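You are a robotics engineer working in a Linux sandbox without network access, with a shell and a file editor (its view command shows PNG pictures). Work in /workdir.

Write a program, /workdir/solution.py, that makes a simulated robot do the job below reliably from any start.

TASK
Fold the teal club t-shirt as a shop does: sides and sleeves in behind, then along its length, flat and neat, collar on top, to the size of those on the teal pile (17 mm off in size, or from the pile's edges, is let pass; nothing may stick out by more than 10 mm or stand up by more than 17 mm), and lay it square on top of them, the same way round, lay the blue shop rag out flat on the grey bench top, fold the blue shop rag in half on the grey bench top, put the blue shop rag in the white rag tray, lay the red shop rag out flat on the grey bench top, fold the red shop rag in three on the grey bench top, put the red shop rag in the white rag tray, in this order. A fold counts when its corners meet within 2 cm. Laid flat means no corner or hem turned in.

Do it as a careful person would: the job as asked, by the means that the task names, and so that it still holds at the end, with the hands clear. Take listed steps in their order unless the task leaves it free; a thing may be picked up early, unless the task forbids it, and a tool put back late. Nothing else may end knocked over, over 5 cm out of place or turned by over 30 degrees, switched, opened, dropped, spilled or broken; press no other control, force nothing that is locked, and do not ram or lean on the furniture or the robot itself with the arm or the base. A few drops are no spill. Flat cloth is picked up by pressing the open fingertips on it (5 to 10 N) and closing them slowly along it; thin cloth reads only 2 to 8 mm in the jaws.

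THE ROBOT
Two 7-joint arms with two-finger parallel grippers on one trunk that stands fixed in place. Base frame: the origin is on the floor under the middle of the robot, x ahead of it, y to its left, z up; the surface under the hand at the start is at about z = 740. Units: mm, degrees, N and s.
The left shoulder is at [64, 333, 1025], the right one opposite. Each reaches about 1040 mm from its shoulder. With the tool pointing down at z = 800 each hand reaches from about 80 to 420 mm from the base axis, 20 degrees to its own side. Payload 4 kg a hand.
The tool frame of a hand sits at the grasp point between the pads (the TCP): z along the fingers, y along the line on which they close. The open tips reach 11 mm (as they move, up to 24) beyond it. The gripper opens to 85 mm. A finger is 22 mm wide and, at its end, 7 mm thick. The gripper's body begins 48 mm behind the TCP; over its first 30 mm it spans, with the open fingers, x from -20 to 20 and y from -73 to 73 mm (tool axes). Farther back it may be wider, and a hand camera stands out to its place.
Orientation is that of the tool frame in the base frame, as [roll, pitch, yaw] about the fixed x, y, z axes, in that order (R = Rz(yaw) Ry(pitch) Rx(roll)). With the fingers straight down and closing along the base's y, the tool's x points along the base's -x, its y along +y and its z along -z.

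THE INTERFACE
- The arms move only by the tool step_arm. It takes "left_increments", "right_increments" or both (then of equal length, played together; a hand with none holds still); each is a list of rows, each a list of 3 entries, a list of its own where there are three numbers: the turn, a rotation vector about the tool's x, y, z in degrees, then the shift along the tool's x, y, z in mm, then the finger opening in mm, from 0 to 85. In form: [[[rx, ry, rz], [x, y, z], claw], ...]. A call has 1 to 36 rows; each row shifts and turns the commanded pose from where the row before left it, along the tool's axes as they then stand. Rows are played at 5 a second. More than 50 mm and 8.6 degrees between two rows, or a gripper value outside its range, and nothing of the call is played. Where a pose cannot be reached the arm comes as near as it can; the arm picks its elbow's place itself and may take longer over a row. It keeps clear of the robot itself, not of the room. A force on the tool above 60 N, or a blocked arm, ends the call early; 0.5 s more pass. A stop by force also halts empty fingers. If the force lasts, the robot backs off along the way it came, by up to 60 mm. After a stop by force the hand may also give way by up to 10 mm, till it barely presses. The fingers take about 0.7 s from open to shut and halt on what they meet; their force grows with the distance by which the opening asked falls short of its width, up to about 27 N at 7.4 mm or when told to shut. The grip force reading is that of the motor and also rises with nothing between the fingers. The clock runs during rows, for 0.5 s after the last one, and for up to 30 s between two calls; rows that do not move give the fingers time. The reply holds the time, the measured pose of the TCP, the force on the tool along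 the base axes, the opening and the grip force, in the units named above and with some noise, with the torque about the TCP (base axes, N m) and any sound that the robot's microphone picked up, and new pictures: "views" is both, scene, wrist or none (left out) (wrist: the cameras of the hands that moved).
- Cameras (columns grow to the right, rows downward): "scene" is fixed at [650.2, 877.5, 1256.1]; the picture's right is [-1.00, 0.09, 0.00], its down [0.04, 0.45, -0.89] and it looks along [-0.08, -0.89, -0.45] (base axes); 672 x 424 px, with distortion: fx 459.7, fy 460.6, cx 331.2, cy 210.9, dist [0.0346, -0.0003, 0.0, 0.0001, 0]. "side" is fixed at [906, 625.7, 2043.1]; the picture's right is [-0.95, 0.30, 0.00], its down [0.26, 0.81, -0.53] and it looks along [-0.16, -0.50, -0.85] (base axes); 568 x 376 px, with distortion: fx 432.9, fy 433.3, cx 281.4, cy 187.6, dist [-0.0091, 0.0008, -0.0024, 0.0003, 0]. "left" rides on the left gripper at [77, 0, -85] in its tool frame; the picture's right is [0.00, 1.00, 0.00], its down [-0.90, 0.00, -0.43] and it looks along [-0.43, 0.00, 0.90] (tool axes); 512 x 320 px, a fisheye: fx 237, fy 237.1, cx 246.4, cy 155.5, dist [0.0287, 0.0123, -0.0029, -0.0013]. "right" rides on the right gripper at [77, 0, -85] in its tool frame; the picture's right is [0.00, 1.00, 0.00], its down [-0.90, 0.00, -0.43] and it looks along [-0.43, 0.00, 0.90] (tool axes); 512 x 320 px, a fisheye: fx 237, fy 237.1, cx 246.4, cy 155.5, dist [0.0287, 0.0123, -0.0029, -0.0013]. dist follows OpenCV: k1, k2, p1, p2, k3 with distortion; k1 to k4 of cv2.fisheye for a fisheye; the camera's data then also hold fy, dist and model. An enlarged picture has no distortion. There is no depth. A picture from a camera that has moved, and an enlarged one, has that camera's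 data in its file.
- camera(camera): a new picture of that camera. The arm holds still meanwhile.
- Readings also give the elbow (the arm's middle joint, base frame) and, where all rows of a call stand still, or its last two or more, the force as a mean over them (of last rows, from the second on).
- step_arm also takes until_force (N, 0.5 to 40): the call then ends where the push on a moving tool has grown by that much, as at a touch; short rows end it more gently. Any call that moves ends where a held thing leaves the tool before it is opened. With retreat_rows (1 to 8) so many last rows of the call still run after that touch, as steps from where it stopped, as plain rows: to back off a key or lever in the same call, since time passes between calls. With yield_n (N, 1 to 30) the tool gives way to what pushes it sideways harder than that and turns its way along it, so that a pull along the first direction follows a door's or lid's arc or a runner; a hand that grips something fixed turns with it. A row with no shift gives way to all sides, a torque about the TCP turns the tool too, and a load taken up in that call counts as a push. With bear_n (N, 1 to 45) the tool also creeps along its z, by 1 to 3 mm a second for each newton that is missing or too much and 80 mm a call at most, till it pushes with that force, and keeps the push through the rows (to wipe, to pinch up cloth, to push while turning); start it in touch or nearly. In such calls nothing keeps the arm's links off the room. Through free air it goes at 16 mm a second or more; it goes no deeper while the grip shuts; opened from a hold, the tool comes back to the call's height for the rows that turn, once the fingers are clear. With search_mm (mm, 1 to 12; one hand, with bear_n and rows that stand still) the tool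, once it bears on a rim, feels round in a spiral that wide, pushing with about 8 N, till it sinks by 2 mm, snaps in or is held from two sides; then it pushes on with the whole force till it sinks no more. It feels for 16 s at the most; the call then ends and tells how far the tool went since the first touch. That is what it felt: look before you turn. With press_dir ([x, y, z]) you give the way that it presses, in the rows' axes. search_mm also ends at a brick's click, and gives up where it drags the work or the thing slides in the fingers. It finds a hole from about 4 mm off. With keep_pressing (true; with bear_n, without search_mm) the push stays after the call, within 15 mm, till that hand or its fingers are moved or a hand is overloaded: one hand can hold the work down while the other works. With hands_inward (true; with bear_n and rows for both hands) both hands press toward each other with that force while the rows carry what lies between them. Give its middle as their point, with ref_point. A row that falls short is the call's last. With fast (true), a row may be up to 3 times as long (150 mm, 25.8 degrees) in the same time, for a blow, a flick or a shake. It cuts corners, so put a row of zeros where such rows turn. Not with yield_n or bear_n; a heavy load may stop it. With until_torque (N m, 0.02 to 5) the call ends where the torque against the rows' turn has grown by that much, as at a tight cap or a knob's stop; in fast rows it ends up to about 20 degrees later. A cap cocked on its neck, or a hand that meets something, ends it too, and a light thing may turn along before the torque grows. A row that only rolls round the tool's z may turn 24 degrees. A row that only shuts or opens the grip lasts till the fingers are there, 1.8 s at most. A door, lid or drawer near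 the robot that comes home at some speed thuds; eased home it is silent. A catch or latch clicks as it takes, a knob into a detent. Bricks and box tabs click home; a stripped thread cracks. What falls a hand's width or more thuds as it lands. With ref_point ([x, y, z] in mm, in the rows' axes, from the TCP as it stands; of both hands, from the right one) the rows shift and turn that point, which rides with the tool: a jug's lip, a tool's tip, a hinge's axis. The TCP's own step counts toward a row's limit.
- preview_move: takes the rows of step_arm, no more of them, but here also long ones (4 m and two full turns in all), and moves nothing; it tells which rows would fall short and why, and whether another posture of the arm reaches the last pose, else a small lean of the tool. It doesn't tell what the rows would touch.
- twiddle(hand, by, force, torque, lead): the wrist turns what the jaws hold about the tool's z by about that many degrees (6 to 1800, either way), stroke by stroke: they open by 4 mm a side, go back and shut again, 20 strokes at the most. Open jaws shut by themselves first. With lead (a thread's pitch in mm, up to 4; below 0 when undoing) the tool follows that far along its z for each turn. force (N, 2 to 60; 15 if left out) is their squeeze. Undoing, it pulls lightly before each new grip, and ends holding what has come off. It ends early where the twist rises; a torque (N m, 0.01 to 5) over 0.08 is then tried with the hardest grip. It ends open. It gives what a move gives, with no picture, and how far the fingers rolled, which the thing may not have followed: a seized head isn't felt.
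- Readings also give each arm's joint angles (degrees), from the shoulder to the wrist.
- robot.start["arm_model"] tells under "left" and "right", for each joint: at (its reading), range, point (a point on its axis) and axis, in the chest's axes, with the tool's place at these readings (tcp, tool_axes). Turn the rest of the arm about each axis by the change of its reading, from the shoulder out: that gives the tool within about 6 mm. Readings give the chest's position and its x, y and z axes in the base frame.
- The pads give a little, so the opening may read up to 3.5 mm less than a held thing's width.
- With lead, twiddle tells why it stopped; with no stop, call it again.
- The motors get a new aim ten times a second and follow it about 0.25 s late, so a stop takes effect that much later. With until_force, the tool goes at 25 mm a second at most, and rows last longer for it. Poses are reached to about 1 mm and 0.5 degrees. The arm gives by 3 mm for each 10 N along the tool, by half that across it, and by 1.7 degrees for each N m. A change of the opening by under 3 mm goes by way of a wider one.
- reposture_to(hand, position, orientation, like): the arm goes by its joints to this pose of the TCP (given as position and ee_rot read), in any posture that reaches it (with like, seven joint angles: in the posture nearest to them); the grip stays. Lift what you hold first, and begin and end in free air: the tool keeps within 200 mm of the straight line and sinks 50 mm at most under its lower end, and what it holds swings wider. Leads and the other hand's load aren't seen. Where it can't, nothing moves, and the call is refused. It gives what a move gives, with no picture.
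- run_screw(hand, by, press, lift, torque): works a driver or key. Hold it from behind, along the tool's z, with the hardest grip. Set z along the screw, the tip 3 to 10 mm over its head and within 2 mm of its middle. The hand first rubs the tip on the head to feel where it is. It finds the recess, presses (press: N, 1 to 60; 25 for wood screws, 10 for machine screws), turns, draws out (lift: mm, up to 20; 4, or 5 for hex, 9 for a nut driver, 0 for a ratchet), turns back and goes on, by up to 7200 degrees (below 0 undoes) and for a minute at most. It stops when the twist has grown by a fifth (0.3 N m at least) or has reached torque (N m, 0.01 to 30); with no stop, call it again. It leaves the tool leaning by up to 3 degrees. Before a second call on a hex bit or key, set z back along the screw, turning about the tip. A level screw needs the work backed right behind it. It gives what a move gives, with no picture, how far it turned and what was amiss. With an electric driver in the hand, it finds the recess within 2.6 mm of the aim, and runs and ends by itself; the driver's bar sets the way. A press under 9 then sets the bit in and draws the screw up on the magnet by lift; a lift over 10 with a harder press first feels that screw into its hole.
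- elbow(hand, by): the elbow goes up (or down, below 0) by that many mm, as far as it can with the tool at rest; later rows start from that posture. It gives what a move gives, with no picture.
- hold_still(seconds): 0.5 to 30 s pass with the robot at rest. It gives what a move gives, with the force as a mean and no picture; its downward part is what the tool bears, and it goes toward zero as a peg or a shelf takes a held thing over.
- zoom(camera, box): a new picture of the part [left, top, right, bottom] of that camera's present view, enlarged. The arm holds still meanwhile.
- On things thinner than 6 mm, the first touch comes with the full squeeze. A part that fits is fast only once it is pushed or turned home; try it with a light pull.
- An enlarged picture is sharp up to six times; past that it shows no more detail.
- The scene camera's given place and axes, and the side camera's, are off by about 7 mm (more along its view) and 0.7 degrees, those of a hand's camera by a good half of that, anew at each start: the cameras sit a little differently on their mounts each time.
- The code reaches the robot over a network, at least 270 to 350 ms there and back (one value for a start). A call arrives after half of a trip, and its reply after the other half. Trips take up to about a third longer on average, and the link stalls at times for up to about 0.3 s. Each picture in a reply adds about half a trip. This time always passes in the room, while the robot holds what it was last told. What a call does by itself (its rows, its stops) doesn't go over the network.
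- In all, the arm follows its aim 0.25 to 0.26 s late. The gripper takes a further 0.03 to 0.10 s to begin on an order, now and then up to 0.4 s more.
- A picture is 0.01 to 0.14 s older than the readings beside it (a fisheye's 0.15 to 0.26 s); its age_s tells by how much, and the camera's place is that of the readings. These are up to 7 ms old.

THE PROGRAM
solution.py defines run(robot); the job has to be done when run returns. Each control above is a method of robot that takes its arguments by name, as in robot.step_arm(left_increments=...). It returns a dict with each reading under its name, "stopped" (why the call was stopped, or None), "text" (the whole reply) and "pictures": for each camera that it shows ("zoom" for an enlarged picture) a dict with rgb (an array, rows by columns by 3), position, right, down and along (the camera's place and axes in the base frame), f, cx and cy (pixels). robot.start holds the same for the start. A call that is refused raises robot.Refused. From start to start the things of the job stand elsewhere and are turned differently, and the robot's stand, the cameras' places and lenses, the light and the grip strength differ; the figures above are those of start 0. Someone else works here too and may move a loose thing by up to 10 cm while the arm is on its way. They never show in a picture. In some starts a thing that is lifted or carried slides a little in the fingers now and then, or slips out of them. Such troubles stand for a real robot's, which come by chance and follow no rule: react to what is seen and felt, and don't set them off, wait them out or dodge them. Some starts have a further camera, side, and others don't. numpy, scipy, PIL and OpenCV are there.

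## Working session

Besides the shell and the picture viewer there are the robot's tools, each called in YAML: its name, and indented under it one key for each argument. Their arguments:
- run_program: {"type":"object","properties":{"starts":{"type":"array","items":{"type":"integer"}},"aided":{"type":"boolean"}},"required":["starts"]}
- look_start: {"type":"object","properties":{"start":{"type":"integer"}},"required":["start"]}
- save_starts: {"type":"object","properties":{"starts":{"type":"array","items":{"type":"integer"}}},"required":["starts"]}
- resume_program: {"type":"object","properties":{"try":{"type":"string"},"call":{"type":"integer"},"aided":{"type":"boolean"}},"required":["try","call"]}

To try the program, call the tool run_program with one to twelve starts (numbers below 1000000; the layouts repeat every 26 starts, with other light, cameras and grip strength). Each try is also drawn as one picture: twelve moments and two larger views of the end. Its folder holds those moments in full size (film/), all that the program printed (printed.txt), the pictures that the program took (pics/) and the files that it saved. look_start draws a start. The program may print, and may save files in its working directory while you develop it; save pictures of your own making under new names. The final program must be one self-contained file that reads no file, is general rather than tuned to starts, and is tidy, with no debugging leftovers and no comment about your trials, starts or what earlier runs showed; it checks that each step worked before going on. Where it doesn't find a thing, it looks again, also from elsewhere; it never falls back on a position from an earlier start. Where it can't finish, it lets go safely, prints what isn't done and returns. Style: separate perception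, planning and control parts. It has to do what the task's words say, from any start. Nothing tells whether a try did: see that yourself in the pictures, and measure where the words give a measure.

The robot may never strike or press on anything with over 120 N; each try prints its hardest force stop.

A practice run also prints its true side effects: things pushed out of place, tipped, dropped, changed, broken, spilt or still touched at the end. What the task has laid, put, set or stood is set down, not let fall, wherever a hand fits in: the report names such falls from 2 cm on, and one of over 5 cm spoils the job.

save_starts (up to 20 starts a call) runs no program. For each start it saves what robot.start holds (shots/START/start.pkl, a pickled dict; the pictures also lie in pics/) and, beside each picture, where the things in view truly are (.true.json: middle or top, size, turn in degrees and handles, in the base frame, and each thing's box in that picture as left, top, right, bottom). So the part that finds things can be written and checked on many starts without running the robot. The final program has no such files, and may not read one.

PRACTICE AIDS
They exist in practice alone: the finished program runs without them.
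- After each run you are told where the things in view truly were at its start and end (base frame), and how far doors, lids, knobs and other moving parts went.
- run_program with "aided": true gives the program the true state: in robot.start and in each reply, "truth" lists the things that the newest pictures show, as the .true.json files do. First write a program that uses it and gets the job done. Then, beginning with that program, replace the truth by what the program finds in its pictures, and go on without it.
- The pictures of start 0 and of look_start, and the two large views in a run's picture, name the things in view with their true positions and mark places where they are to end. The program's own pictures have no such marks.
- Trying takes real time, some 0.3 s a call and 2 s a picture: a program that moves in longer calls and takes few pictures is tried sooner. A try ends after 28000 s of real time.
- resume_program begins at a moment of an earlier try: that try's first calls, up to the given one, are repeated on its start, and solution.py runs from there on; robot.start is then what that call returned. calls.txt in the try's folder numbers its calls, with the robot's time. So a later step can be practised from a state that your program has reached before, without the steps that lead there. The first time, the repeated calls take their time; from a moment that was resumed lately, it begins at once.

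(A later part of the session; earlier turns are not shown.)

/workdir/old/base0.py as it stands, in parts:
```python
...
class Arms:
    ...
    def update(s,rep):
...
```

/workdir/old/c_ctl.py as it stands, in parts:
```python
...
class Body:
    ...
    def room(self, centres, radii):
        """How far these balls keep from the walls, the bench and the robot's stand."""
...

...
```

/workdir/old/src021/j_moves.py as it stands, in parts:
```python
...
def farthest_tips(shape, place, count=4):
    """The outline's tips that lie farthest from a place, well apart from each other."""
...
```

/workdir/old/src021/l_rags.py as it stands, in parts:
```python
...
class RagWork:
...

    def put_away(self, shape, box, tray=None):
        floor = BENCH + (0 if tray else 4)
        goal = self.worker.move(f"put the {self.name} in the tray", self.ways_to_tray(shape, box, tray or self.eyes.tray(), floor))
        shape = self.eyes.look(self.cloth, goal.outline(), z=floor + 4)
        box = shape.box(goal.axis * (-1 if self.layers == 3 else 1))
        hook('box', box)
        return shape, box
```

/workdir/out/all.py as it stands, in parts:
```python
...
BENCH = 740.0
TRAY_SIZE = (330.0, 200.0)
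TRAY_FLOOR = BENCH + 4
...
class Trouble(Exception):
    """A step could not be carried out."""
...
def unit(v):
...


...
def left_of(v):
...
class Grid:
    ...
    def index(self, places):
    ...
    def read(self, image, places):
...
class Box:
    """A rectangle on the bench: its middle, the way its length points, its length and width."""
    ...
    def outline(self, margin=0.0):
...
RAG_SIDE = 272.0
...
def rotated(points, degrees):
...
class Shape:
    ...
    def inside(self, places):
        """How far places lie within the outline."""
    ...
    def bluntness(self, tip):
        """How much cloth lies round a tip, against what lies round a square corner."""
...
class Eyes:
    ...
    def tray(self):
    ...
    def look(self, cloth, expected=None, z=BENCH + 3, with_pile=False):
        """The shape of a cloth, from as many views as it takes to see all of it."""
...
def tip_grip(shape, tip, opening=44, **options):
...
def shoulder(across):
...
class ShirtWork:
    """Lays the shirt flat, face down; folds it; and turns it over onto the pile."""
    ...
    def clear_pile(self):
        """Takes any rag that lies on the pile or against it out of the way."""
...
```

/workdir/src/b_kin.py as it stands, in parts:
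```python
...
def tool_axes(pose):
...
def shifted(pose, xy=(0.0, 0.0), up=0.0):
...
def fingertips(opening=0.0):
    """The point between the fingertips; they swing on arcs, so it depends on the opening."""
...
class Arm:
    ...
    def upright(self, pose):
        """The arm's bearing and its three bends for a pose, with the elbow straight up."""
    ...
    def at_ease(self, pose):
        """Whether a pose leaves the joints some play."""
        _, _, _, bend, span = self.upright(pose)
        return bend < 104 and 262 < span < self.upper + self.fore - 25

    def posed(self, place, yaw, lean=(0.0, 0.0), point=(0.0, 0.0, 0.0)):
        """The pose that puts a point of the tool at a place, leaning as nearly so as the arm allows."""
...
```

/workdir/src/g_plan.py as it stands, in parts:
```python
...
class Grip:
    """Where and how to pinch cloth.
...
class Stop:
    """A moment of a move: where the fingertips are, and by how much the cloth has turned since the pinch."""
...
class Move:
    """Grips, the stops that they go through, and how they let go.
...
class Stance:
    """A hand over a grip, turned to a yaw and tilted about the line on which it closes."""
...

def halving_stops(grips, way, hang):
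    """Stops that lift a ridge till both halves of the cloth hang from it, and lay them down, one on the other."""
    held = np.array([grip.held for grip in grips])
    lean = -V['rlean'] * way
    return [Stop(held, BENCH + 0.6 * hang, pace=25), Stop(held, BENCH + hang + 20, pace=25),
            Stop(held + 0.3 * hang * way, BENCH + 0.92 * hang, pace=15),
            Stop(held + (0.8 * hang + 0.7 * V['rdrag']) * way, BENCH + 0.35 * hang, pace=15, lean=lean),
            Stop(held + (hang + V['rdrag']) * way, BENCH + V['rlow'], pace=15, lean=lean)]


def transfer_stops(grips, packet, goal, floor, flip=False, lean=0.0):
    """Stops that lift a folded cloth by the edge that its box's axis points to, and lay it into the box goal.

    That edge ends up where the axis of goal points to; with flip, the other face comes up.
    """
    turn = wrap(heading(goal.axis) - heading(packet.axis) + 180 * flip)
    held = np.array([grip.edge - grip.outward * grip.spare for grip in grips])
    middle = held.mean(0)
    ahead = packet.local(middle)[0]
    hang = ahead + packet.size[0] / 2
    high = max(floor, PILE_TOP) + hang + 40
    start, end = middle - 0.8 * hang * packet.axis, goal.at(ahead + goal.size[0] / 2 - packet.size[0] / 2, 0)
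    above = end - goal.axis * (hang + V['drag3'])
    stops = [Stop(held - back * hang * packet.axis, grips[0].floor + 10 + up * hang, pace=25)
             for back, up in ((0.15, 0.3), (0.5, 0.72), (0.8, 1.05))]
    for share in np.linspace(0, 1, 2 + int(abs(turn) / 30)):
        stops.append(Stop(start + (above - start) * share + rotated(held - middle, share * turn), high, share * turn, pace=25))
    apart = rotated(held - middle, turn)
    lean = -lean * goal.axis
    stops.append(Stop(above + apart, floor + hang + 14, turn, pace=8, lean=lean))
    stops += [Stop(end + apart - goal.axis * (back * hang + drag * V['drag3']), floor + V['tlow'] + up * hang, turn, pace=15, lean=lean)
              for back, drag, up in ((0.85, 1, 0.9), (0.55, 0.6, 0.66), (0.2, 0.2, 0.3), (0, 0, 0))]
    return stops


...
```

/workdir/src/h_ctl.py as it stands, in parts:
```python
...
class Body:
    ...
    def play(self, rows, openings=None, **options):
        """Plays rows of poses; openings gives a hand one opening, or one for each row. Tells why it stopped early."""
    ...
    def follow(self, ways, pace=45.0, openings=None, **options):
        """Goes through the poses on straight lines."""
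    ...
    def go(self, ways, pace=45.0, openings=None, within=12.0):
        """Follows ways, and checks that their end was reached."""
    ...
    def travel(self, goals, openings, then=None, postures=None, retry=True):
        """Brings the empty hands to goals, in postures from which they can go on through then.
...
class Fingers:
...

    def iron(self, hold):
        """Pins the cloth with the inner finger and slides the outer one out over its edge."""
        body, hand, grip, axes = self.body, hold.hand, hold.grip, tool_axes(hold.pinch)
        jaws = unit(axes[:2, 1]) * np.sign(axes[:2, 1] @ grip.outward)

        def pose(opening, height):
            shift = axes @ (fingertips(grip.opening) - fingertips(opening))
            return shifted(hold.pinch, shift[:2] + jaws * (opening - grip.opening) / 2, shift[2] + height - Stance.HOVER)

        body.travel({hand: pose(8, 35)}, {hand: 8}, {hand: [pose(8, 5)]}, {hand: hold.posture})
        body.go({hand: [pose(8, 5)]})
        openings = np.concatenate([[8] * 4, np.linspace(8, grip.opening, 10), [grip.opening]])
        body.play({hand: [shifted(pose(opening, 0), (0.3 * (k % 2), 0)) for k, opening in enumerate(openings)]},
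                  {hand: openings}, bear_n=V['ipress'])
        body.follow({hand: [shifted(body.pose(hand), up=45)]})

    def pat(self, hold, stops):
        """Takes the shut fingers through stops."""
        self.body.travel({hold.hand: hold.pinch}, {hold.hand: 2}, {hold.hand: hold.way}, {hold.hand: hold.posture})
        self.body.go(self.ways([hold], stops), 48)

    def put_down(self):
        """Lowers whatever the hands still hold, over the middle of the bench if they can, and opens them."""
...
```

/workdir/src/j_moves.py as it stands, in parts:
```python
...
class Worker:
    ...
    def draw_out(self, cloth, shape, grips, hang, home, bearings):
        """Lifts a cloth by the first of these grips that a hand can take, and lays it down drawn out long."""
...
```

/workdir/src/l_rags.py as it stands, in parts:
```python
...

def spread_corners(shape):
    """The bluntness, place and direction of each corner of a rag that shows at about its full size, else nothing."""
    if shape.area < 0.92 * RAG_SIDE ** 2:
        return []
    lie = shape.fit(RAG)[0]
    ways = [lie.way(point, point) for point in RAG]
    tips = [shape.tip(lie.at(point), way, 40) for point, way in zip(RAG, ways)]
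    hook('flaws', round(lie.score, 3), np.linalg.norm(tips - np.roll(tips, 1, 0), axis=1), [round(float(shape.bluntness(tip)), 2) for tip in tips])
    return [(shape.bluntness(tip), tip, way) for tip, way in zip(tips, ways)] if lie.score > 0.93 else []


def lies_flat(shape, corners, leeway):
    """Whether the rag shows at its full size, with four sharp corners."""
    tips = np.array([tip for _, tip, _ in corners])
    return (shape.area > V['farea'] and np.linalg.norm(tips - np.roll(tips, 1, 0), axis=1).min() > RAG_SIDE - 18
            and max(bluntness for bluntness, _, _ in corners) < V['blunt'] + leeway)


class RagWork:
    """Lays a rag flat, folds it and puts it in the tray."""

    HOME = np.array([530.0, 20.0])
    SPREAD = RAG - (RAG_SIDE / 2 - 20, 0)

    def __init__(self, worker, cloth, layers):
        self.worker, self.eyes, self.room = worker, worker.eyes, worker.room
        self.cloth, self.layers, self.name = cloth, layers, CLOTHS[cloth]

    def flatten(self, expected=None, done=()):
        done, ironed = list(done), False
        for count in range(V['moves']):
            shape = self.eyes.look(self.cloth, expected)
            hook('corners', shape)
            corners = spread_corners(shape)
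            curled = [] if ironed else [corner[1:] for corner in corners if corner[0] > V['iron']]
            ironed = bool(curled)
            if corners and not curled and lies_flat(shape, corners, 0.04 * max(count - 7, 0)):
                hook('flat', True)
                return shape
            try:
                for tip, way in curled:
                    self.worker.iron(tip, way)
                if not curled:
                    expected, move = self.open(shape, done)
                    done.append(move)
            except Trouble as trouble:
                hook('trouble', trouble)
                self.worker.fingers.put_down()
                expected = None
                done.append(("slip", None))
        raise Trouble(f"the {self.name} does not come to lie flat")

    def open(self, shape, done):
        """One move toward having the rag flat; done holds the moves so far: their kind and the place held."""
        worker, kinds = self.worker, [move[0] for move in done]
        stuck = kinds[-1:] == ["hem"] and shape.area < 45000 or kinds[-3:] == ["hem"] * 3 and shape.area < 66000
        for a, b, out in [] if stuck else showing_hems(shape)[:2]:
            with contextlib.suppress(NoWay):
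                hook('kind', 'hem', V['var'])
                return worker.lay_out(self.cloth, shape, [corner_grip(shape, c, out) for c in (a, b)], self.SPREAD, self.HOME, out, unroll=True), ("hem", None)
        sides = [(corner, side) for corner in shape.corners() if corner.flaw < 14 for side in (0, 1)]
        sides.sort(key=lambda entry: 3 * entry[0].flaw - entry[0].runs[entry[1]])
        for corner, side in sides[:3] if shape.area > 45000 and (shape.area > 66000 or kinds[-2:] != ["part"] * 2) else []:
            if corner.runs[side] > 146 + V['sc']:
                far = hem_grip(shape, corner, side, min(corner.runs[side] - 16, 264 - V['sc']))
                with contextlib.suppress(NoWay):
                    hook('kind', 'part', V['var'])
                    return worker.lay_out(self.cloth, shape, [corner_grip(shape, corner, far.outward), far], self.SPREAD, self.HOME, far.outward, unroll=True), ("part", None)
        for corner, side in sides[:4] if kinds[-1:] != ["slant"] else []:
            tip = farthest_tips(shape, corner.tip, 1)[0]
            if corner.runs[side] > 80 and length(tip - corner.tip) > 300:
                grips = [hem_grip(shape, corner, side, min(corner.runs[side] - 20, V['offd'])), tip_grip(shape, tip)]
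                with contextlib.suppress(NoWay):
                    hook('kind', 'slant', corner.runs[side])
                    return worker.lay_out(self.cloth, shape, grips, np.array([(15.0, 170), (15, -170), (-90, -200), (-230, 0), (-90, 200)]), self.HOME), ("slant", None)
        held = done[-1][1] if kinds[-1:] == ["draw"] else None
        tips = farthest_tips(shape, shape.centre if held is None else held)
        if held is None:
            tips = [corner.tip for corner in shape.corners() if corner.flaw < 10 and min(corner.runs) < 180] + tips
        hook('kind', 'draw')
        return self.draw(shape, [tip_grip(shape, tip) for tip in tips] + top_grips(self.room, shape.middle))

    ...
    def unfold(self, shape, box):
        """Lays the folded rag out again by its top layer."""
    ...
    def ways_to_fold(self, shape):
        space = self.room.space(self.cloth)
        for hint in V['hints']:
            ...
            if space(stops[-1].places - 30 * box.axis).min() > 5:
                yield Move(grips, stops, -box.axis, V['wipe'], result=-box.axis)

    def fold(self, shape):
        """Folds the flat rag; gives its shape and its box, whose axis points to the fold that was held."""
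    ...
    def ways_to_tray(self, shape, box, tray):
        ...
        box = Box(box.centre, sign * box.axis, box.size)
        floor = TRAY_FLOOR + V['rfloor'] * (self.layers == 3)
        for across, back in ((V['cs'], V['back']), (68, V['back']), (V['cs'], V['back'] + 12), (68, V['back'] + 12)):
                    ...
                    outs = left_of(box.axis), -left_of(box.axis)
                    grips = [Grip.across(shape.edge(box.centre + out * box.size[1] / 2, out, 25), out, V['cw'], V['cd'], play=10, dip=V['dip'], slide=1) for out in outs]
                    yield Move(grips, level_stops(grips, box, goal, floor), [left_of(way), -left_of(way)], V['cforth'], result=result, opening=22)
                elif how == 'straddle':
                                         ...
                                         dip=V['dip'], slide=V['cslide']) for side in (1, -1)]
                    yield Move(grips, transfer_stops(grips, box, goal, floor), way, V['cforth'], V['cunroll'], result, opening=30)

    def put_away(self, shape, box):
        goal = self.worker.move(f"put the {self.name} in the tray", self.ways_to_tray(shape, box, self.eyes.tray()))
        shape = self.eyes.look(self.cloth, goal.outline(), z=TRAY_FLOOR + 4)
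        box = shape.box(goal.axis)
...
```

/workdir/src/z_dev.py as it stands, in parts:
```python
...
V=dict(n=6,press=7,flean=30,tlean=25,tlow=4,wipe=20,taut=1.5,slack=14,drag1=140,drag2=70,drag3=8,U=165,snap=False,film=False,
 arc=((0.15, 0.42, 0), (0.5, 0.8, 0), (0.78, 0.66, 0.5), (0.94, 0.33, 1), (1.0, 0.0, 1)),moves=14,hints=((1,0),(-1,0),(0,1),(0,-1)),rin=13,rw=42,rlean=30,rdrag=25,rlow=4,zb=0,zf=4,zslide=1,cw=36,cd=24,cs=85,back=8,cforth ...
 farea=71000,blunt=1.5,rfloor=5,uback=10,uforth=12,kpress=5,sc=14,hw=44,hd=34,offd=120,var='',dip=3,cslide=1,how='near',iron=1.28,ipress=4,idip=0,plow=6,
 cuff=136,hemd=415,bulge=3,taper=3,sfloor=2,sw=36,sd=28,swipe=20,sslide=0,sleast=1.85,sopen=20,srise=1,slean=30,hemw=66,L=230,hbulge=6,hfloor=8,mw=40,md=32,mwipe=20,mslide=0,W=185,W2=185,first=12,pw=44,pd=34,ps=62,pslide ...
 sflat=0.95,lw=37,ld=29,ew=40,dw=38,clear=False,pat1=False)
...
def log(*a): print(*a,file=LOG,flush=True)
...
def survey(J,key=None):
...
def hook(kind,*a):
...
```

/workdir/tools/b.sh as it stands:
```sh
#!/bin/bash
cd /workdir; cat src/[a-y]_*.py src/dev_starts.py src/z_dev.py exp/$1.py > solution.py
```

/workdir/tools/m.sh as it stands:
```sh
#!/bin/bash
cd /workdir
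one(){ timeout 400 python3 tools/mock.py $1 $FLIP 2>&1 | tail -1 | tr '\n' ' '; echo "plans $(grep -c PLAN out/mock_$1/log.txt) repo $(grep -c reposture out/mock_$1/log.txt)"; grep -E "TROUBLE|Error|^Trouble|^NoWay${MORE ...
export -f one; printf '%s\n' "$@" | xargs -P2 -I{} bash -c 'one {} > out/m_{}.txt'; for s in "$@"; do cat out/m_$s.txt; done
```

View /workdir/out/c.png

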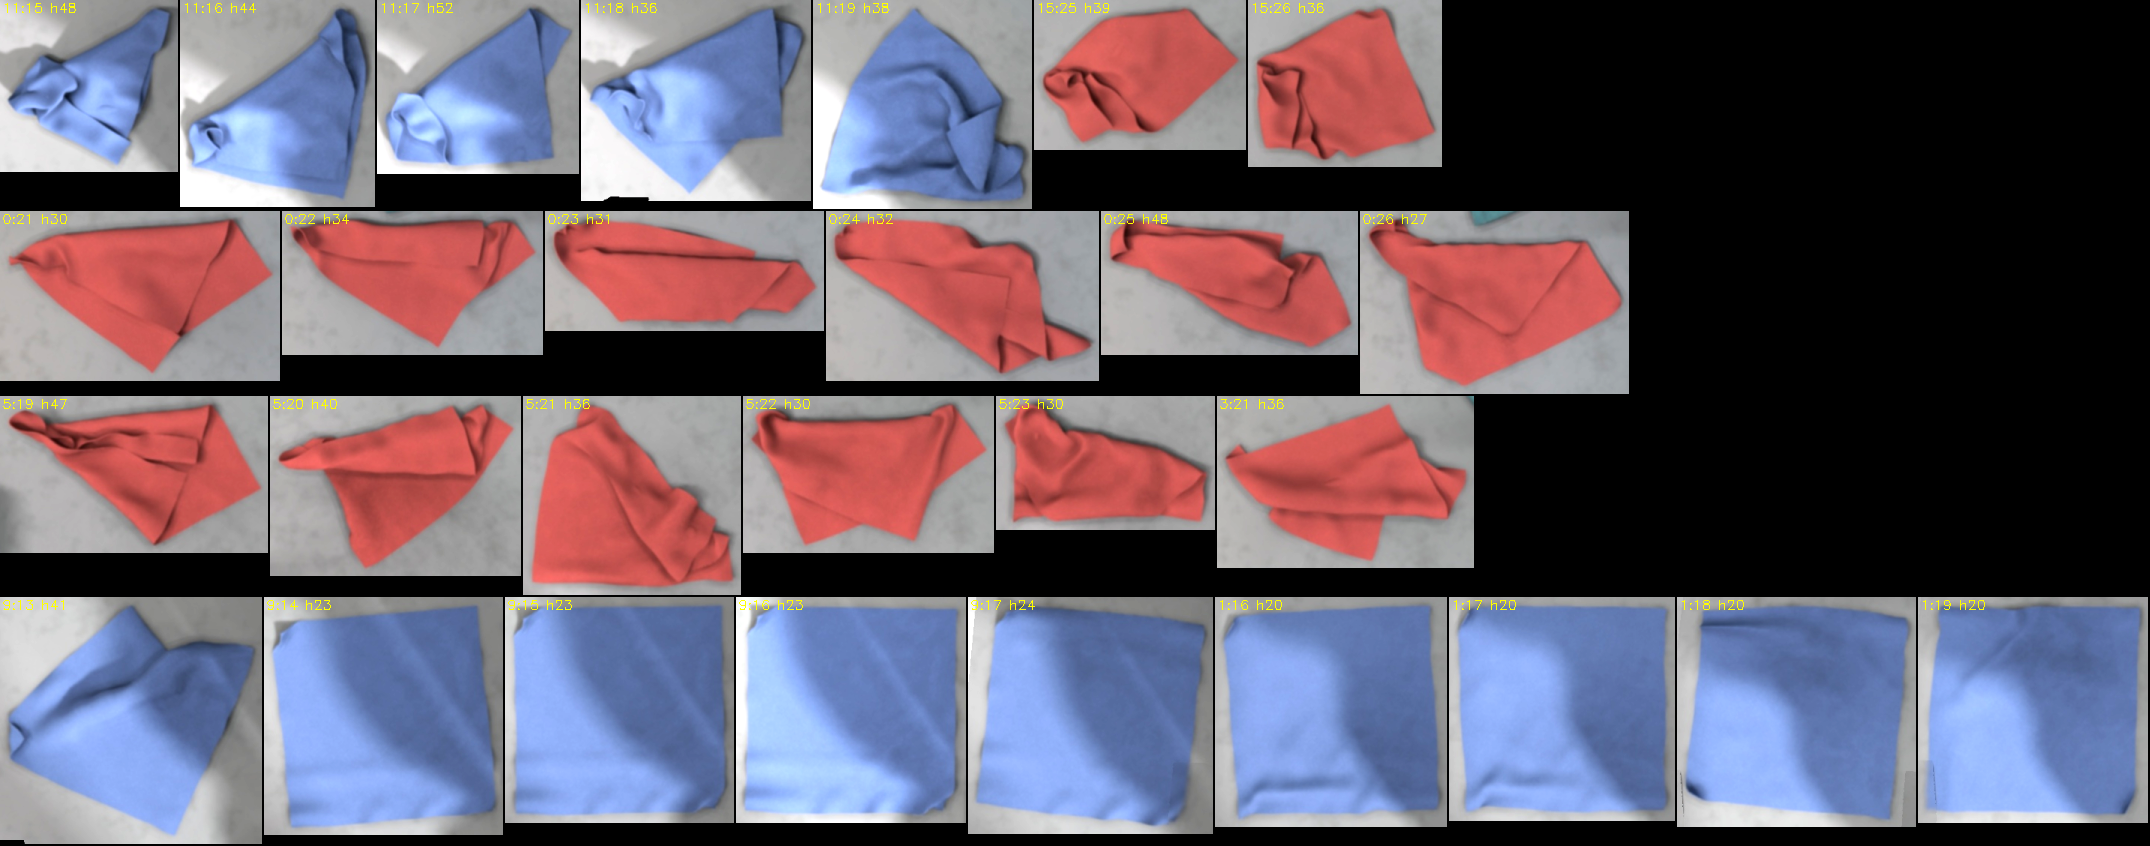

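```bash
cd /workdir; python3 tools/seq.py 1.1 022:1:26-27+022:14:22-23+022:8:26-27 022:1:20-21+022:14:16-17+022:3:17-18; for s in 1 14 8; do grep -E "^(VAR|PLAN put|PINCHED|LAID|AGAIN)" runs/022_start$s/log.txt | grep -A3 -E "PLAN put|VAR" | grep -E -A2 "PLAN put|VAR red" | cut -c1-200; done
```

```text
(669, 2046, 3)
PLAN put the blue rag in the tray #183 r [386. -31.] [89.  0.  0.] -> [ 311. -384.] [94.  0.  0.] l [390. 139.] [89.  0.  0.] -> [ 300. -214.] [94.  0.  0.]
PINCHED 2.4 6.1
LAID 2.4 1.9
VAR red var=V4 zb=-10 cw=44 cd=34 cunroll=False dip=0 0.8
PINCHED 7.9
LAID 2.7
--
PLAN put the red rag in the tray #238 l [446. 136.] [92. -0.  0.] -> [ 338. -210.] [94.  0.  0.] r [453. -34.] [92. -0.  0.] -> [ 350. -380.] [94.  0.  0.]
PINCHED 12.5 11.6
LAID 12.3 10.9
PLAN put the t-shirt on the pile #101 l [478. 243.] [201.  42.  16.] -> [358. 551.] [110.  26. -16.] r [602. 250.] [201.  14.   5.] -> [363. 427.] [110.  24.  16.]
PINCHED 8.9 6.8
LAID 5.6 6.8
--
PLAN put the blue rag in the tray #149 r [332.  44.] [268.   0.  -0.] -> [ 323. -158.] [195.   0.   0.] l [339. 214.] [268.   0.  -0.] -> [ 487. -114.] [195.   0.   0.]
PINCHED 2.7 2.4
LAID 2.5 2.4
VAR red var=V4 zb=-10 cw=44 cd=34 cunroll=True dip=0 0.8
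PINCHED 2.9
LAID 2.2
--
PLAN put the red rag in the tray #202 l [437. 228.] [269.  -0.   0.] -> [ 499. -158.] [195.   0.   0.] r [432.  58.] [269.  -0.   0.] -> [ 334. -199.] [195.   0.   0.]
PINCHED 10.0 2.4
LAID 2.4 2.4
PLAN put the blue rag in the tray #146 r [351.  33.] [92.  3.  0.] -> [ 284. -295.] [87. -6. -1.] l [344. 203.] [92.  3.  0.] -> [ 291. -125.] [87.  0.  0.]
PINCHED 2.0 6.6
LAID 2.0 1.8
VAR red var=V1 zb=0 cw=44 cd=34 cunroll=True dip=0 1.0
PINCHED 3.3
LAID 3.3
--
PLAN put the red rag in the tray #213 l [461. 204.] [84.  0.  0.] -> [ 345. -128.] [87.  0.  0.] r [443.  35.] [84.  0.  0.] -> [ 337. -297.] [87.  0.  0.]
PINCHED 7.4 3.1
LAID 2.6 2.7
```

View /workdir/out/c.png

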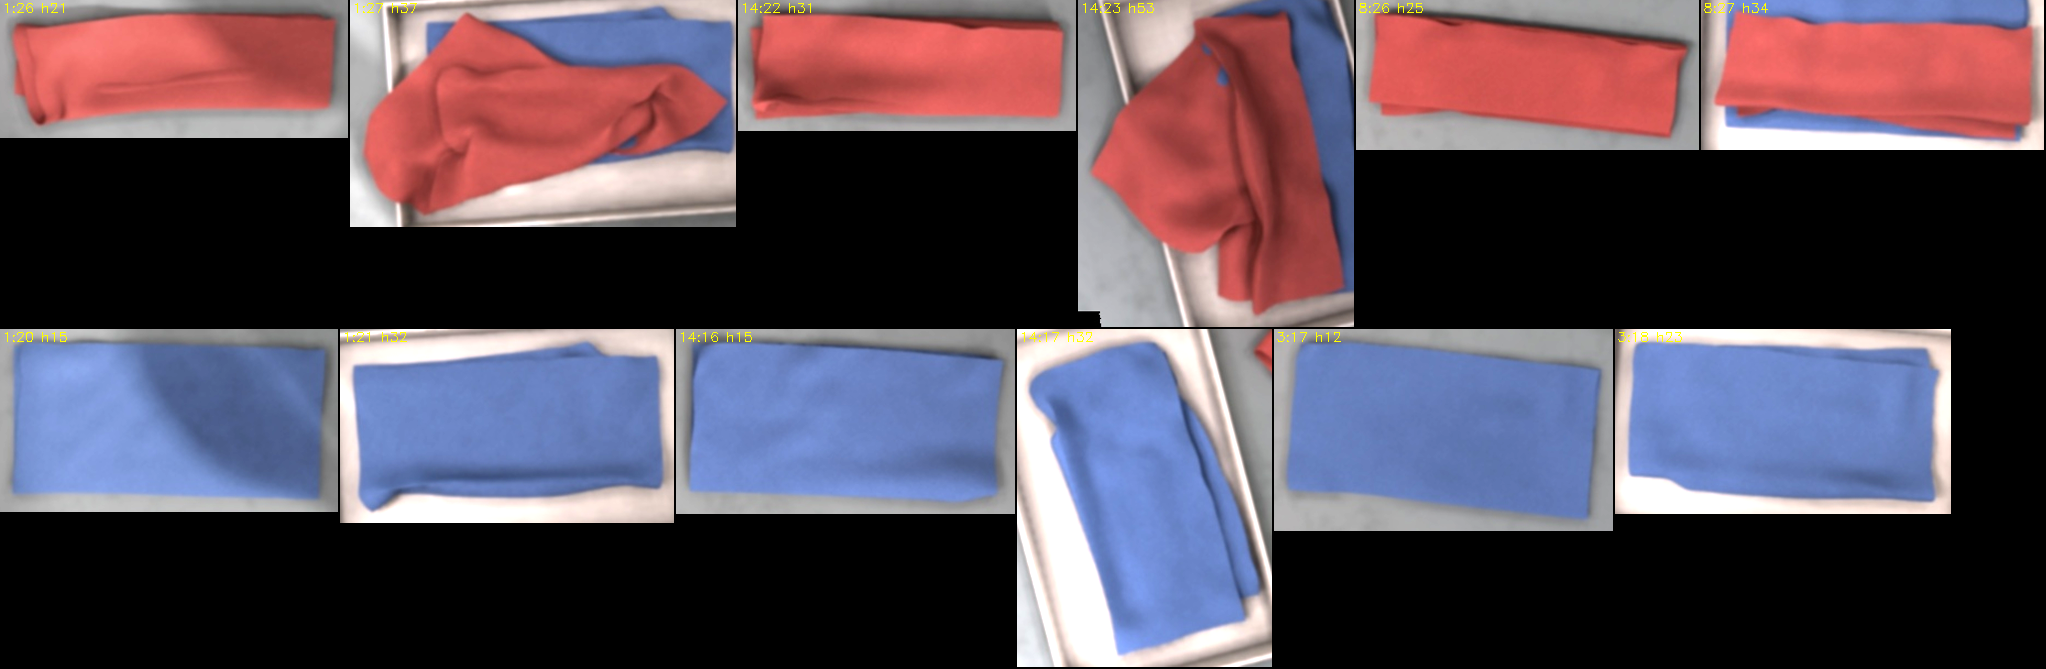

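```bash
cd /workdir; cp -r src old/src023; python3 - <<'E'
import re
def sub(f,a,b,n=1):
    s=open(f).read();assert a in s,(f,a);open(f,'w').write(s.replace(a,b,n))
g='src/g_plan.py'
s=open(g).read();a=s.index('def halving_stops');b=s.index('def transfer_stops')
open(g,'w').write(s[:a]+'''def halving_stops(grips, way, hang):
    """Stops that lift a ridge till both halves of the cloth hang from it, and draw them down, one on the other."""
    held, lean, drag = np.array([grip.held for grip in grips]), -V['rlean'] * way, V['rdrag']
    touch = held + (25 - drag) * way
    return [Stop(held, BENCH + 0.6 * hang, pace=25), Stop(held, BENCH + hang + 20, pace=25),
            Stop(touch - 45 * way, BENCH + hang + 50, pace=25), Stop(touch, BENCH + hang + 20, pace=15),
            Stop(touch + 0.45 * hang * way, BENCH + 0.92 * hang, pace=15),
            Stop(touch + (0.8 * hang + 0.65 * drag) * way, BENCH + 0.3 * hang, pace=15, lean=lean),
            Stop(touch + (hang + drag) * way, BENCH + V['rlow'], pace=15, lean=lean)]


'''+s[b:])
sub('src/b_kin.py','''        _, _, _, bend, span = self.upright(pose)
        return bend < 104 and 262 < span < self.upper + self.fore - 25''','''        _, _, _, bend, span = self.upright(pose)
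        x, y, _ = pose[:3] - self.hand * tool_axes(pose)[:, 2]
        across = -y * np.sign(self.shoulder[1])
        return bend < 104 and 262 < span < self.upper + self.fore - 25 and (across < -60 or x > 200 + 0.35 * np.clip(across, 0, 180))''')
h='src/h_ctl.py'
s=open(h).read();a=s.index('    def iron(self, hold)');b=s.index('    def pat(self')
open(h,'w').write(s[:a]+'''    def smooth(self, hold, path):
        """Presses the fingertips along a path: places of the inner finger, outward from the grip's spot, and openings."""
        body, hand, grip, axes = self.body, hold.hand, hold.grip, tool_axes(hold.pinch)
        jaws = unit(axes[:2, 1]) * np.sign(axes[:2, 1] @ grip.outward)

        def pose(inner, opening, height):
            shift = axes @ (fingertips(grip.opening) - fingertips(opening))
            return shifted(hold.pinch, shift[:2] + jaws * (inner + opening / 2), shift[2] + height - Stance.HOVER)

        path = [path[0]] * 3 + [*path, path[-1]]
        body.travel({hand: pose(*path[0], 35)}, {hand: path[0][1]}, {hand: [pose(*path[0], 5)]}, {hand: hold.posture})
        body.go({hand: [pose(*path[0], 5)]})
        body.play({hand: [shifted(pose(*step, 0), (0.3 * (k % 2), 0)) for k, step in enumerate(path)]},
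                  {hand: [opening for _, opening in path]}, bear_n=V['ipress'])
        body.follow({hand: [shifted(body.pose(hand), up=45)]})

'''+s[b:])
j='src/j_moves.py'
s=open(j).read();a=s.index('    def iron(self');b=s.index('    def pat(self')
open(j,'w').write(s[:a]+'''    def smooth(self, tip, outward, rub):
        """Strokes a corner of a cloth outward; with rub, first draws it inward, which brings out what lies under it."""
        grip = Grip(tip - 9 * outward, outward, 62, 0, play=20)
        holds = self.holds(Move([grip], [Stop(grip.spot, BENCH + 50)], outward, 0))
        if holds:
            hook('plan', 'iron%d' % rub, [grip], holds, holds[0].stops)
            self.fingers.smooth(holds[0], [(inner, 8) for inner in (*range(-5, -45, -8), *range(-45, 20, 8))] if rub
                                else [(-31, opening) for opening in range(8, 63, 6)])

'''+s[b:])
l='src/l_rags.py'
s=open(l).read();a=s.index('def spread_corners');b=s.index('class RagWork')
s=s[:a]+'''def spread_corners(shape):
    """The flaw, place and direction of each corner of a rag that shows at about its full size, else nothing."""
    box = shape.box((1, 0))
    if shape.area < 0.92 * RAG_SIDE ** 2 or np.abs(box.size - RAG_SIDE).max() > 20:
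        return []
    ways = [unit(place - box.centre) for place in box.outline()]
    tips = [shape.tip(place, way, 40) for place, way in zip(box.outline(), ways)]
    flaws = [25 * max(shape.bluntness(tip) - 1.15, 0) - shape.inside(place) for tip, place in zip(tips, box.outline())]
    hook('flaws', box.size, np.array(flaws))
    return list(zip(flaws, tips, ways))


def lies_flat(shape, corners, leeway):
    """Whether the rag shows at its full size, with four sharp corners."""
    return (shape.area > V['farea'] - 200 * leeway and shape.box((1, 0)).size.min() > RAG_SIDE - 8 - leeway / 2
            and max(flaw for flaw, _, _ in corners) < 13.5 + leeway)


'''+s[b:]
a=s.index('    def flatten');b=s.index('    def open')
s=s[:a]+'''    def flatten(self, expected=None, done=()):
        done, smoothed = list(done), 0
        for count in range(V['moves']):
            shape = self.eyes.look(self.cloth, expected)
            hook('corners', shape)
            corners = spread_corners(shape)
            curled = [corner[1:] for corner in corners if smoothed < 2 and corner[0] > (V['iron'], 13.5)[smoothed]]
            if corners and not curled and lies_flat(shape, corners, max(count - V['easy'], 0)):
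                hook('flat', True)
                return shape
            try:
                for tip, way in curled:
                    self.worker.smooth(tip, way, rub=smoothed > 0)
                smoothed = smoothed + 1 if curled else 0
                if not curled:
                    expected, move = self.open(shape, done)
                    done.append(move)
            except Trouble as trouble:
                hook('trouble', trouble)
                self.worker.fingers.put_down()
                expected = None
                done.append(("slip", None))
        raise Trouble(f"the {self.name} does not come to lie flat")

'''+s[b:]
s=s.replace("yield Move(grips, stops, -box.axis, V['wipe'], result=-box.axis)","yield Move(grips, stops, -box.axis, V['rwipe'], result=-box.axis, rise=V['rrise'])")
s=s.replace("floor = TRAY_FLOOR + V['rfloor'] * (self.layers == 3)","floor = TRAY_FLOOR + V['rfloor'] * (self.layers == 3) if tray is self.room.tray else BENCH")
s=s.replace("play=10, dip=V['dip'], slide=1) for out in outs]","play=10, dip=V['dip'], slide=V['cslide']) for out in outs]")
s=s.replace("V['cforth'], result=result, opening=22)","V['cforth'] if V['cunroll'] else 14, V['cunroll'], result=result, opening=22)")
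s=s.replace("yield Move(grips, transfer_stops(grips, box, goal, floor), way, V['cforth'], V['cunroll'], result, opening=30)","yield Move(grips, transfer_stops(grips, box, goal, floor, lean=V['clean']), way, V['cforth'], V['cunroll'], result, opening=V['copen'], rise=V['crise'])")
s=s.replace('''    def put_away(self, shape, box):
        goal = self.worker.move(f"put the {self.name} in the tray", self.ways_to_tray(shape, box, self.eyes.tray()))
        shape = self.eyes.look(self.cloth, goal.outline(), z=TRAY_FLOOR + 4)''','''    def put_away(self, shape, box, tray=None):
        goal = self.worker.move(f"put the {self.name} in the tray", self.ways_to_tray(shape, box, tray or self.eyes.tray()))
        shape = self.eyes.look(self.cloth, goal.outline(), z=BENCH + 5 if tray else TRAY_FLOOR + 4)''')
open(l,'w').write(s)
sub('src/z_dev.py',"iron=1.28,","iron=10,easy=8,rwipe=20,rrise=1,clean=0,copen=30,crise=1,")
E
cat > exp/e21.py <<'E'
def main(J,start):
    J.eyes.survey();R=D['R']
    k=[0,1,2,3,5,7,8,9,11,14,15,19].index(start) if start is not None else 0
    try:
        ShirtWork(J).clear_pile();sh=J.eyes.look('teal')
        J.draw_out('teal',sh,[tip_grip(sh,t) for t in farthest_tips(sh,sh.centre)],400,np.array([900.,30.]),(90,270));J.eyes.look('teal',np.array([[750,-200],[950,200],[750,200.]]))
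    except Trouble as e: log('TROUBLE',e);J.fingers.put_down()
    n=2 if k%12 in(0,3,5,8,10) else 3;c=('blue','red')[k%2]
    HF=[dict(rdrag=70,rlow=4,rwipe=20,rrise=1),dict(rdrag=35,rlow=8,rwipe=16,rrise=4),dict(rdrag=70,rlow=8,rwipe=16,rrise=4,rw=34)]
    ZF=[dict(zslide=0,zb=0),dict(zslide=0,zb=4,rw=34,zf=8,rwipe=16,rrise=4),dict(zslide=0.5,zb=4,rw=36,zf=8)]
    HT=[dict(how='near'),dict(how='near',cslide=-1,dip=4),dict(how='near',cw=30,cd=18,cunroll=False,cforth=14,clean=25,copen=22,crise=3),dict(how='near',cs=110,cunroll=False,cforth=14,clean=25,copen=22,crise=3)]
    ZT=[dict(how='near',dip=5),dict(how='far',dip=5,cd=28,cw=40),dict(how='ends',cslide=-1,dip=4,cunroll=True),dict(how='near',cslide=-1,dip=6,cd=28,cw=42),dict(how='far',cslide=-1,dip=6,cd=28,cw=42)]
    F,T=(HF,HT) if n==2 else (ZF,ZT)
    W=RagWork(J,c,n);V.update(moves=12,easy=4);base=dict(V);exp,done=None,[];a=b=k
    class Late(Exception): pass
    def late(*x):
        if R.t>900: raise Late
    V['corners_']=None;op=W.open
    def opened(*x): late();return op(*x)
    W.open=opened
    try:
      while R.t<880:
        V.update(base)
        try:
            shape=W.flatten(exp,done)
            a+=1;V.update(F[a%len(F)]);log('VAR F%d.%d'%(n,a%len(F)));shape,box=W.fold(shape);W0=272/n
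            for i in range(2):
                if abs(box.size[0]-W0)>16 or abs(box.size[1]-274)>16 or abs(shape.area/(272*W0)-1)>0.15 or R.t>950: break
                V.update(base);b+=1;V.update(T[b%len(T)]);log('VAR T%d.%d.%d'%(n,b%len(T),i))
                if R.t>800: W.put_away(shape,box);return
                shape,box=W.put_away(shape,box,Box(W.HOME+(-30,0),left_of(rotated(box.axis,20*(-1)**b)),TRAY_SIZE))
            if R.t>820: return
            V.update(base);exp,m=W.unfold(shape,box);done=[m]
        except Trouble as e:
            log('TROUBLE',e);J.fingers.put_down();exp,done=None,[]
    except Late: pass
E
tools/b.sh e21; sed -n 1,200p tools/mock.py | head -120
```

```text
"""Kinematic mock with origami cloth: python3 tools/mock.py start (runs solution.py in out/mock_START)"""
import sys,os,pickle,inspect,time,numpy as np,cv2
from scipy.spatial.transform import Rotation as Ro
S=int(sys.argv[1]);src=open('/workdir/solution.py').read()
os.makedirs(f'/workdir/out/mock_{S}',exist_ok=True);os.chdir(f'/workdir/out/mock_{S}');os.system('rm -f *')
G={};exec(compile(src,'/workdir/solution.py','exec'),G);globals().update({k:v for k,v in G.items() if k not in('S','src','run','os','D')})
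T=pickle.load(open('/workdir/out/layouts.pkl','rb'))[S];off=T['grey bench top_top']['top'][1]+10
PILES={0:(369,433,-77),1:(505,532,-82),3:(452,399,-98),5:(407,396,-95),7:(379,468,-62),8:(465,477,-90),9:(390,484,-85),11:(406,486,-119),14:(421,488,-90),15:(498,536,-94),16:(464,480,-77),19:(406,483,-107)}
rng=np.random.default_rng(S);p=PILES.get(S,(rng.uniform(370,500),390+off+rng.uniform(0,45),rng.uniform(-119,-62)))
pile=Box(p[:2],direction(p[2]+90),(217,179));t=T['white rag tray'];tray=Box(t['centre'][:2],direction(t['yaw']),(330,200))
COL=dict(teal=(70,110,113),blue=(72,90,135),red=(180,78,75))
class Cloth:
    def __init__(s,c):
        P=SHIRT if c=='teal' else RAG;g=Grid.around(P,3,1.5);s.m=g.points(g.fill(P));s.c=c;s.z=742
        s.p=np.array(T[NAMES[c]]['centre'][:2])+rotated(s.m-s.m.mean(0),40+S*0)*0.42;s.up=np.ones(len(s.m),bool);s.lay=np.zeros(len(s.m))
        s.pink=(np.linalg.norm(s.m-(150,0),axis=1)<36)&(c=='teal')
C={c:Cloth(c) for c in COL};TG=Grid((0,-900),(1200,1000),2.)
noise=cv2.GaussianBlur(rng.normal(0,1,TG.shape).astype(np.float32),(0,0),2.5)*25
def layers():
    P=TG.places();im=np.dstack([120+noise]*3);im[(P[...,1]<-630+off)|(P[...,1]>610+off)|(P[...,0]>1020)]=(170,150,140);im[P[...,0]<200]=40
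    out=[(740,im,None)];im2=np.zeros_like(im);m2=TG.fill(tray.outline());im2[m2]=(180,168,163);out.append((768,im2,m2))
    im3=np.zeros_like(im);m3=TG.fill(pile.outline());im3[m3]=COL['teal'];im3[np.linalg.norm(P-pile.at(-43,0),axis=-1)<33]=(220,150,168);out.append((780,im3,m3))
    for c in C.values():
        im=np.zeros(TG.shape+(3,),np.float32);m=np.zeros(TG.shape,bool);o=np.argsort(c.lay,kind='stable');i=np.clip(np.round(TG.index(c.p[o])).astype(int),0,np.array(TG.shape)-1)
        im[i[:,0],i[:,1]]=np.where((c.pink&c.up)[o,None],(220,150,168),COL[c.c]);m[i[:,0],i[:,1]]=1
        h=ndimage.binary_closing(m,iterations=2)&~m;im[h]=COL[c.c];out.append((c.z,im,m|h))
    return out
class Robot:
    class Refused(Exception): pass
    def __init__(s):
        s.start=pickle.load(open(f'/workdir/shots/{S}/start.pkl','rb'));s.arm={h:Arm(s.start['arm_model'][h],np.array(s.start['chest position'])) for h in HANDS}
        s.q={h:np.array(s.start[h+'_joint angles'],float) for h in HANDS};s.w=dict.fromkeys(HANDS,85.);s.t=0;s.held={};s.tex=None
        s.pic=s.start['pictures']['left']
    def fk(s,h): return s.arm[h].forward(s.q[h])[:2]
    def tip(s,h): p,A=s.fk(h);return p+A[:,2]*24
    def reply(s,**k):
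        r=dict(t=round(s.t,1),stopped=None,text='',pictures={})
        for h in HANDS:
            p,A=s.fk(h);r.update({h+'_position':p.round(1).tolist(),h+'_ee_rot':Ro.from_matrix(A).as_euler('xyz',True).tolist(),h+'_joint angles':s.q[h].tolist(),h+'_force':[0,0,0],h+'_width':3. if h in s.held else s.w[h],h+'_gripper_force':0})
        r.update(k);return r
    def step_arm(s,left_increments=None,right_increments=None,bear_n=None,until_force=None,**k):
        R={h:r for h,r in zip(HANDS,(left_increments,right_increments)) if r};n=len(next(iter(R.values())));assert n<=36
        cmd={h:list(s.fk(h)) for h in R};s.t+=1.0+(2 if bear_n else 0)
        for i in range(n):
            s.t+=0.2
            for h in R:
                rv,sh,w=R[h][i];assert length(rv)<=8.6*(3 if k.get('fast') else 1) and length(sh)<=50*(3 if k.get('fast') else 1) and 0<=w<=85,(rv,sh,w)
                cmd[h][0]=cmd[h][0]+cmd[h][1]@sh;cmd[h][1]=cmd[h][1]@Ro.from_rotvec(rv,degrees=True).as_matrix()
                pose=s.arm[h].pose_of(cmd[h][0],Ro.from_matrix(cmd[h][1]).as_euler('xyz',True),s.q[h]);q=s.arm[h].solve(s.q[h],pose,20)
                if q is None: print('SHORT',h,pose);return s.reply()
                s.q[h]=q
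                if w<1 and s.w[h]>=1 and bear_n:
                    tp=s.tip(h)[:2];c=min(C.values(),key=lambda c:np.linalg.norm(c.p-tp,axis=1).min());d=np.linalg.norm(c.p-tp,axis=1)
                    if d.min()<12: j=(d-0.01*c.lay).argmin();s.held[h]=dict(c=c,j=j,p0=tp,path=[])
                if h in s.held: s.held[h]['path'].append(s.tip(h))
                s.w[h]=w
            if s.held and all(s.w[h]>5 for h in s.held): s.drop()
            if until_force and len(s.held)==2:
                a,b=s.held.values()
                if length(s.tip('left')-s.tip('right'))>length(a['c'].m[a['j']]-b['c'].m[b['j']])+8: return s.reply(stopped='force')
        return s.reply()
    def drop(s):
        F={f.function:f.frame.f_locals for f in inspect.stack()};H=list(s.held.values());c=H[0]['c'];q=np.array([h['path'][-1][:2] for h in H]);s.held={};s.tex=None
        name=F['move']['name'] if 'move' in F else '';M=F['let_go']['move'] if 'let_go' in F else None;L=M and dict(outward=M.ways[0],grips=M.grips,result=M.result)
        if M is None: F={}
        def over(pt,n):
            d=(c.p-pt)@n;k=d<0;c.p[k]-=2*d[k,None]*n;c.up[k]^=True;c.lay[k]=2*c.lay.max()+1-c.lay[k]
        if name.startswith('fold') and c.c!='teal':
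            o=L['outward'];r=np.mean([g.spot for g in L['grips']],0)
            if c.c=='blue': over(r,-o);c.p+=q.mean(0)+20*o-r
            else: over(r,o);over(r+91*o,o)
        elif name.startswith('fold'):
            e=np.mean([g.edge for g in L['grips']],0);g=q.mean(0)+L['outward']*L['grips'][0].spare;over((e+g)/2,unit(g-e))
        elif name.startswith(('put','turn')):
            pk=F['put_away'].get('packet') or F['put_away']['box'];pk=Box(pk.centre,pk.axis*(-1 if c.c=='red' else 1),pk.size);fl=c.c=='teal' and name[0]=='p';l=pk.local(c.p)*(1,-1 if fl else 1);c.p=L['result'].centre+rotated(l,heading(L['result'].axis));c.z=750 if name[0]=='t' else 790 if c.c=='teal' else 770+len(c.c)*-0.1
            if fl: c.up^=True;c.lay=c.lay.max()-c.lay
        elif 'draw_out' in F:
            c.z=742;a=heading(L['outward']);v=c.m-c.m[H[0]['j']];r=np.linalg.norm(v,axis=1);ph=np.radians(wrap(np.degrees(np.arctan2(v[:,1],v[:,0]))-heading(v.mean(0))));ph=ph*0.4 if c.c=='teal' else np.arcsin(np.sin(ph/0.33*np.pi/2))*0.33/(np.pi/2)
            c.p=q[0]+rotated(np.c_[-r*np.cos(ph),-r*np.sin(ph)],a)
        elif 'lay_out' in F and len(H)==2:
            a=direction(F['lay_out']['bearing']);m0,m1=c.m[H[0]['j']],c.m[H[1]['j']];e=unit(m1-m0);E=unit(q[1]-q[0]);u=(c.m-(m0+m1)/2)@e;v=(c.m-m0)@left_of(e)
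            small=min((v>0).mean(),(v<0).mean())<0.16;sg=np.sign(v.mean())*np.ones(len(v)) if small else np.where(v>0,1,-1)
            c.p=q.mean(0)+u[:,None]*E-(v*sg)[:,None]*a;c.up=(left_of(E)@(-a)*sg>0)^(len(sys.argv)>2);c.lay=(sg>0)*1.
        else: c.p=c.p+(q-np.array([h['p0'] for h in H])).mean(0)*0.3
    def reposture_to(s,hand,position,orientation,like): s.q[hand]=np.array(like);s.t+=3;return s.reply()
    def elbow(s,hand,by): print('ELBOW');return s.reply()
    def shoot(s,h,pic):
        p,A=s.fk(h);ax=CAMERA_AXES@A.T;pic=dict(pic,position=p+A@CAMERA_ON_TOOL,right=ax[0],down=ax[1],along=ax[2]);H,W=pic['rgb'].shape[:2]
        x,y=np.meshgrid((np.arange(W)-pic['cx'])/pic['f'],(np.arange(H)-pic['cy'])/pic['f']);r=np.hypot(x,y)+1e-9
        if pic.get('model')=='fisheye': th=np.linspace(0,1.4,200);th=np.interp(r,th*np.polyval([*pic['dist'][::-1],1],th**2),th)
        else: th=np.arctan(r)
        ray=np.dstack([x/r*np.sin(th),y/r*np.sin(th),np.cos(th)])@ax;s.tex=s.tex or layers()
        for z,im,m in s.tex:
            i=TG.index(pic['position'][:2]+ray[...,:2]*((z-pic['position'][2])/np.minimum(ray[...,2:],-1e-3)))[...,::-1].astype(np.float32)
            if m is None: out=cv2.remap(im,i,None,1,borderMode=1)
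            else: a=cv2.remap(m.astype(np.float32),i,None,1)[...,None];out=out*(1-a)+cv2.remap(im,i,None,1)
        pic['rgb']=out.clip(0,255).astype(np.uint8);return pic
    def camera(s,camera): s.t+=.5;return dict(text='',stopped=None,pictures={camera:s.shoot(camera,s.pic)})
    def zoom(s,camera,box):
        k=512/max(box[2]-box[0],box[3]-box[1])*0.8;s.t+=.5
        return dict(text='',stopped=None,pictures={'zoom':s.shoot(camera,dict(rgb=np.zeros((512,512,3)),f=237*k,cx=256-k*((box[0]+box[2])/2-246),cy=256-k*((box[1]+box[3])/2-155)))})
t0=time.time();r=Robot();G['run'](r);print('start',S,'sim %.0f s, real %.0f s'%(r.t,time.time()-t0))
```

```bash
cd /workdir; time MORE='|^VAR|PLAN iron|KIND unfold' N=24 tools/m.sh 0 1 2>&1 | cut -c1-150
```

```text
start 0 sim 940 s, real 46 s plans 32 repo 14
VAR F2.1
VAR T2.1.0
KIND unfold
VAR F2.2
VAR T2.2.0
KIND unfold
VAR F2.0
VAR T2.3.0
KIND unfold
VAR F2.1
VAR T2.0.0
KIND unfold
VAR F2.2
VAR T2.1.0
TROUBLE the fingers are empty
PLAN iron0 #245 l [ 412. -119.] [134.   0.   0.] -> [ 412. -119.] [134.   0.   0.]
PLAN iron1 #254 l [ 412. -119.] [134.   0.   0.] -> [ 412. -119.] [134.   0.   0.]
VAR F2.0
VAR T2.2.0
TROUBLE the hands cannot put the blue rag in the tray
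PLAN iron0 #309 l [408. 167.] [225.   0.  -0.] -> [408. 167.] [225.   0.   0.]
VAR F2.1
start 1 sim 829 s, real 32 s plans 28 repo 10
VAR F3.2
VAR T3.2.0
TROUBLE the fingers are empty
VAR F3.0
VAR T3.3.0
TROUBLE the fingers are empty
VAR F3.1
VAR T3.4.0
TROUBLE the fingers are empty
VAR F3.2
VAR T3.0.0
KIND unfold
VAR F3.0
KIND unfold
VAR F3.1
KIND unfold
VAR F3.2
real	0m47.282s
user	1m15.046s
sys	0m3.300s
```

```bash
cd /workdir; cat > exp/t5.py <<'E'
def main(J,start):
    J.eyes.survey();log('END',time.time(),D['R'].t)
E
tools/b.sh t5
```

```text
(no output)
```

run_program:
  starts: [0]
  aided: true

```text
start 0: the program ran to its end; ended at 17 s after 9 calls; force stops 0; side effects: none; picture: runs/024_start0/film.png
truly, at the start (base frame, mm): teal club t-shirt middle [408.0, 25.0, 772.0], its own corners (two of the hem, then the upper outer ends) [[396.0, 103.0, 741.0], [411.0, 32.0, 741.0], [314.0, -33.0, 741.0], [479.0, 86.0, 741.0]], the middle of its top edge [393.0, -61.0, 745.0], 21% lying open; blue shop rag middle [627.0, 401.0, 756.0], its own corners [[677.0, 325.0, 741.0], [665.0, 438.0, 741.0], [523.0, 416.0, 741.0], [551.0, 303.0, 741.0]], 31% lying open; grey bench top top [610.0, -10.0, 740.0], turned -90.0 degrees; white rag tray top [341.0, -432.0, 744.0], turned -89.0 degrees; red shop rag middle [587.0, -444.0, 761.0], its own corners [[574.0, -444.0, 741.0], [520.0, -406.0, 761.0], [517.0, -448.0, 768.0], [705.0, -503.0, 752.0]], 22% lying open; white rag tray middle [341.0, -432.0, 754.0], turned -89.0 degrees
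truly, at the end (base frame, mm): teal club t-shirt middle [408.0, 25.0, 772.0], its own corners (two of the hem, then the upper outer ends) [[396.0, 103.0, 741.0], [411.0, 32.0, 741.0], [314.0, -33.0, 741.0], [479.0, 86.0, 741.0]], the middle of its top edge [393.0, -61.0, 745.0], 21% lying open; blue shop rag middle [627.0, 401.0, 756.0], its own corners [[677.0, 325.0, 741.0], [665.0, 438.0, 741.0], [523.0, 416.0, 741.0], [551.0, 303.0, 741.0]], 31% lying open; grey bench top top [610.0, -10.0, 740.0], turned -90.0 degrees; white rag tray top [341.0, -432.0, 744.0], turned -89.0 degrees; red shop rag middle [587.0, -444.0, 761.0], its own corners [[574.0, -444.0, 741.0], [520.0, -406.0, 761.0], [517.0, -448.0, 768.0], [705.0, -503.0, 752.0]], 22% lying open; folded club t-shirt middle [369.0, 433.0, 771.0], turned -77.0 degrees; folded club t-shirt middle [380.0, 445.0, 750.0], turned -80.0 degrees; white rag tray middle [341.0, -432.0, 754.0], turned -89.0 degrees
```

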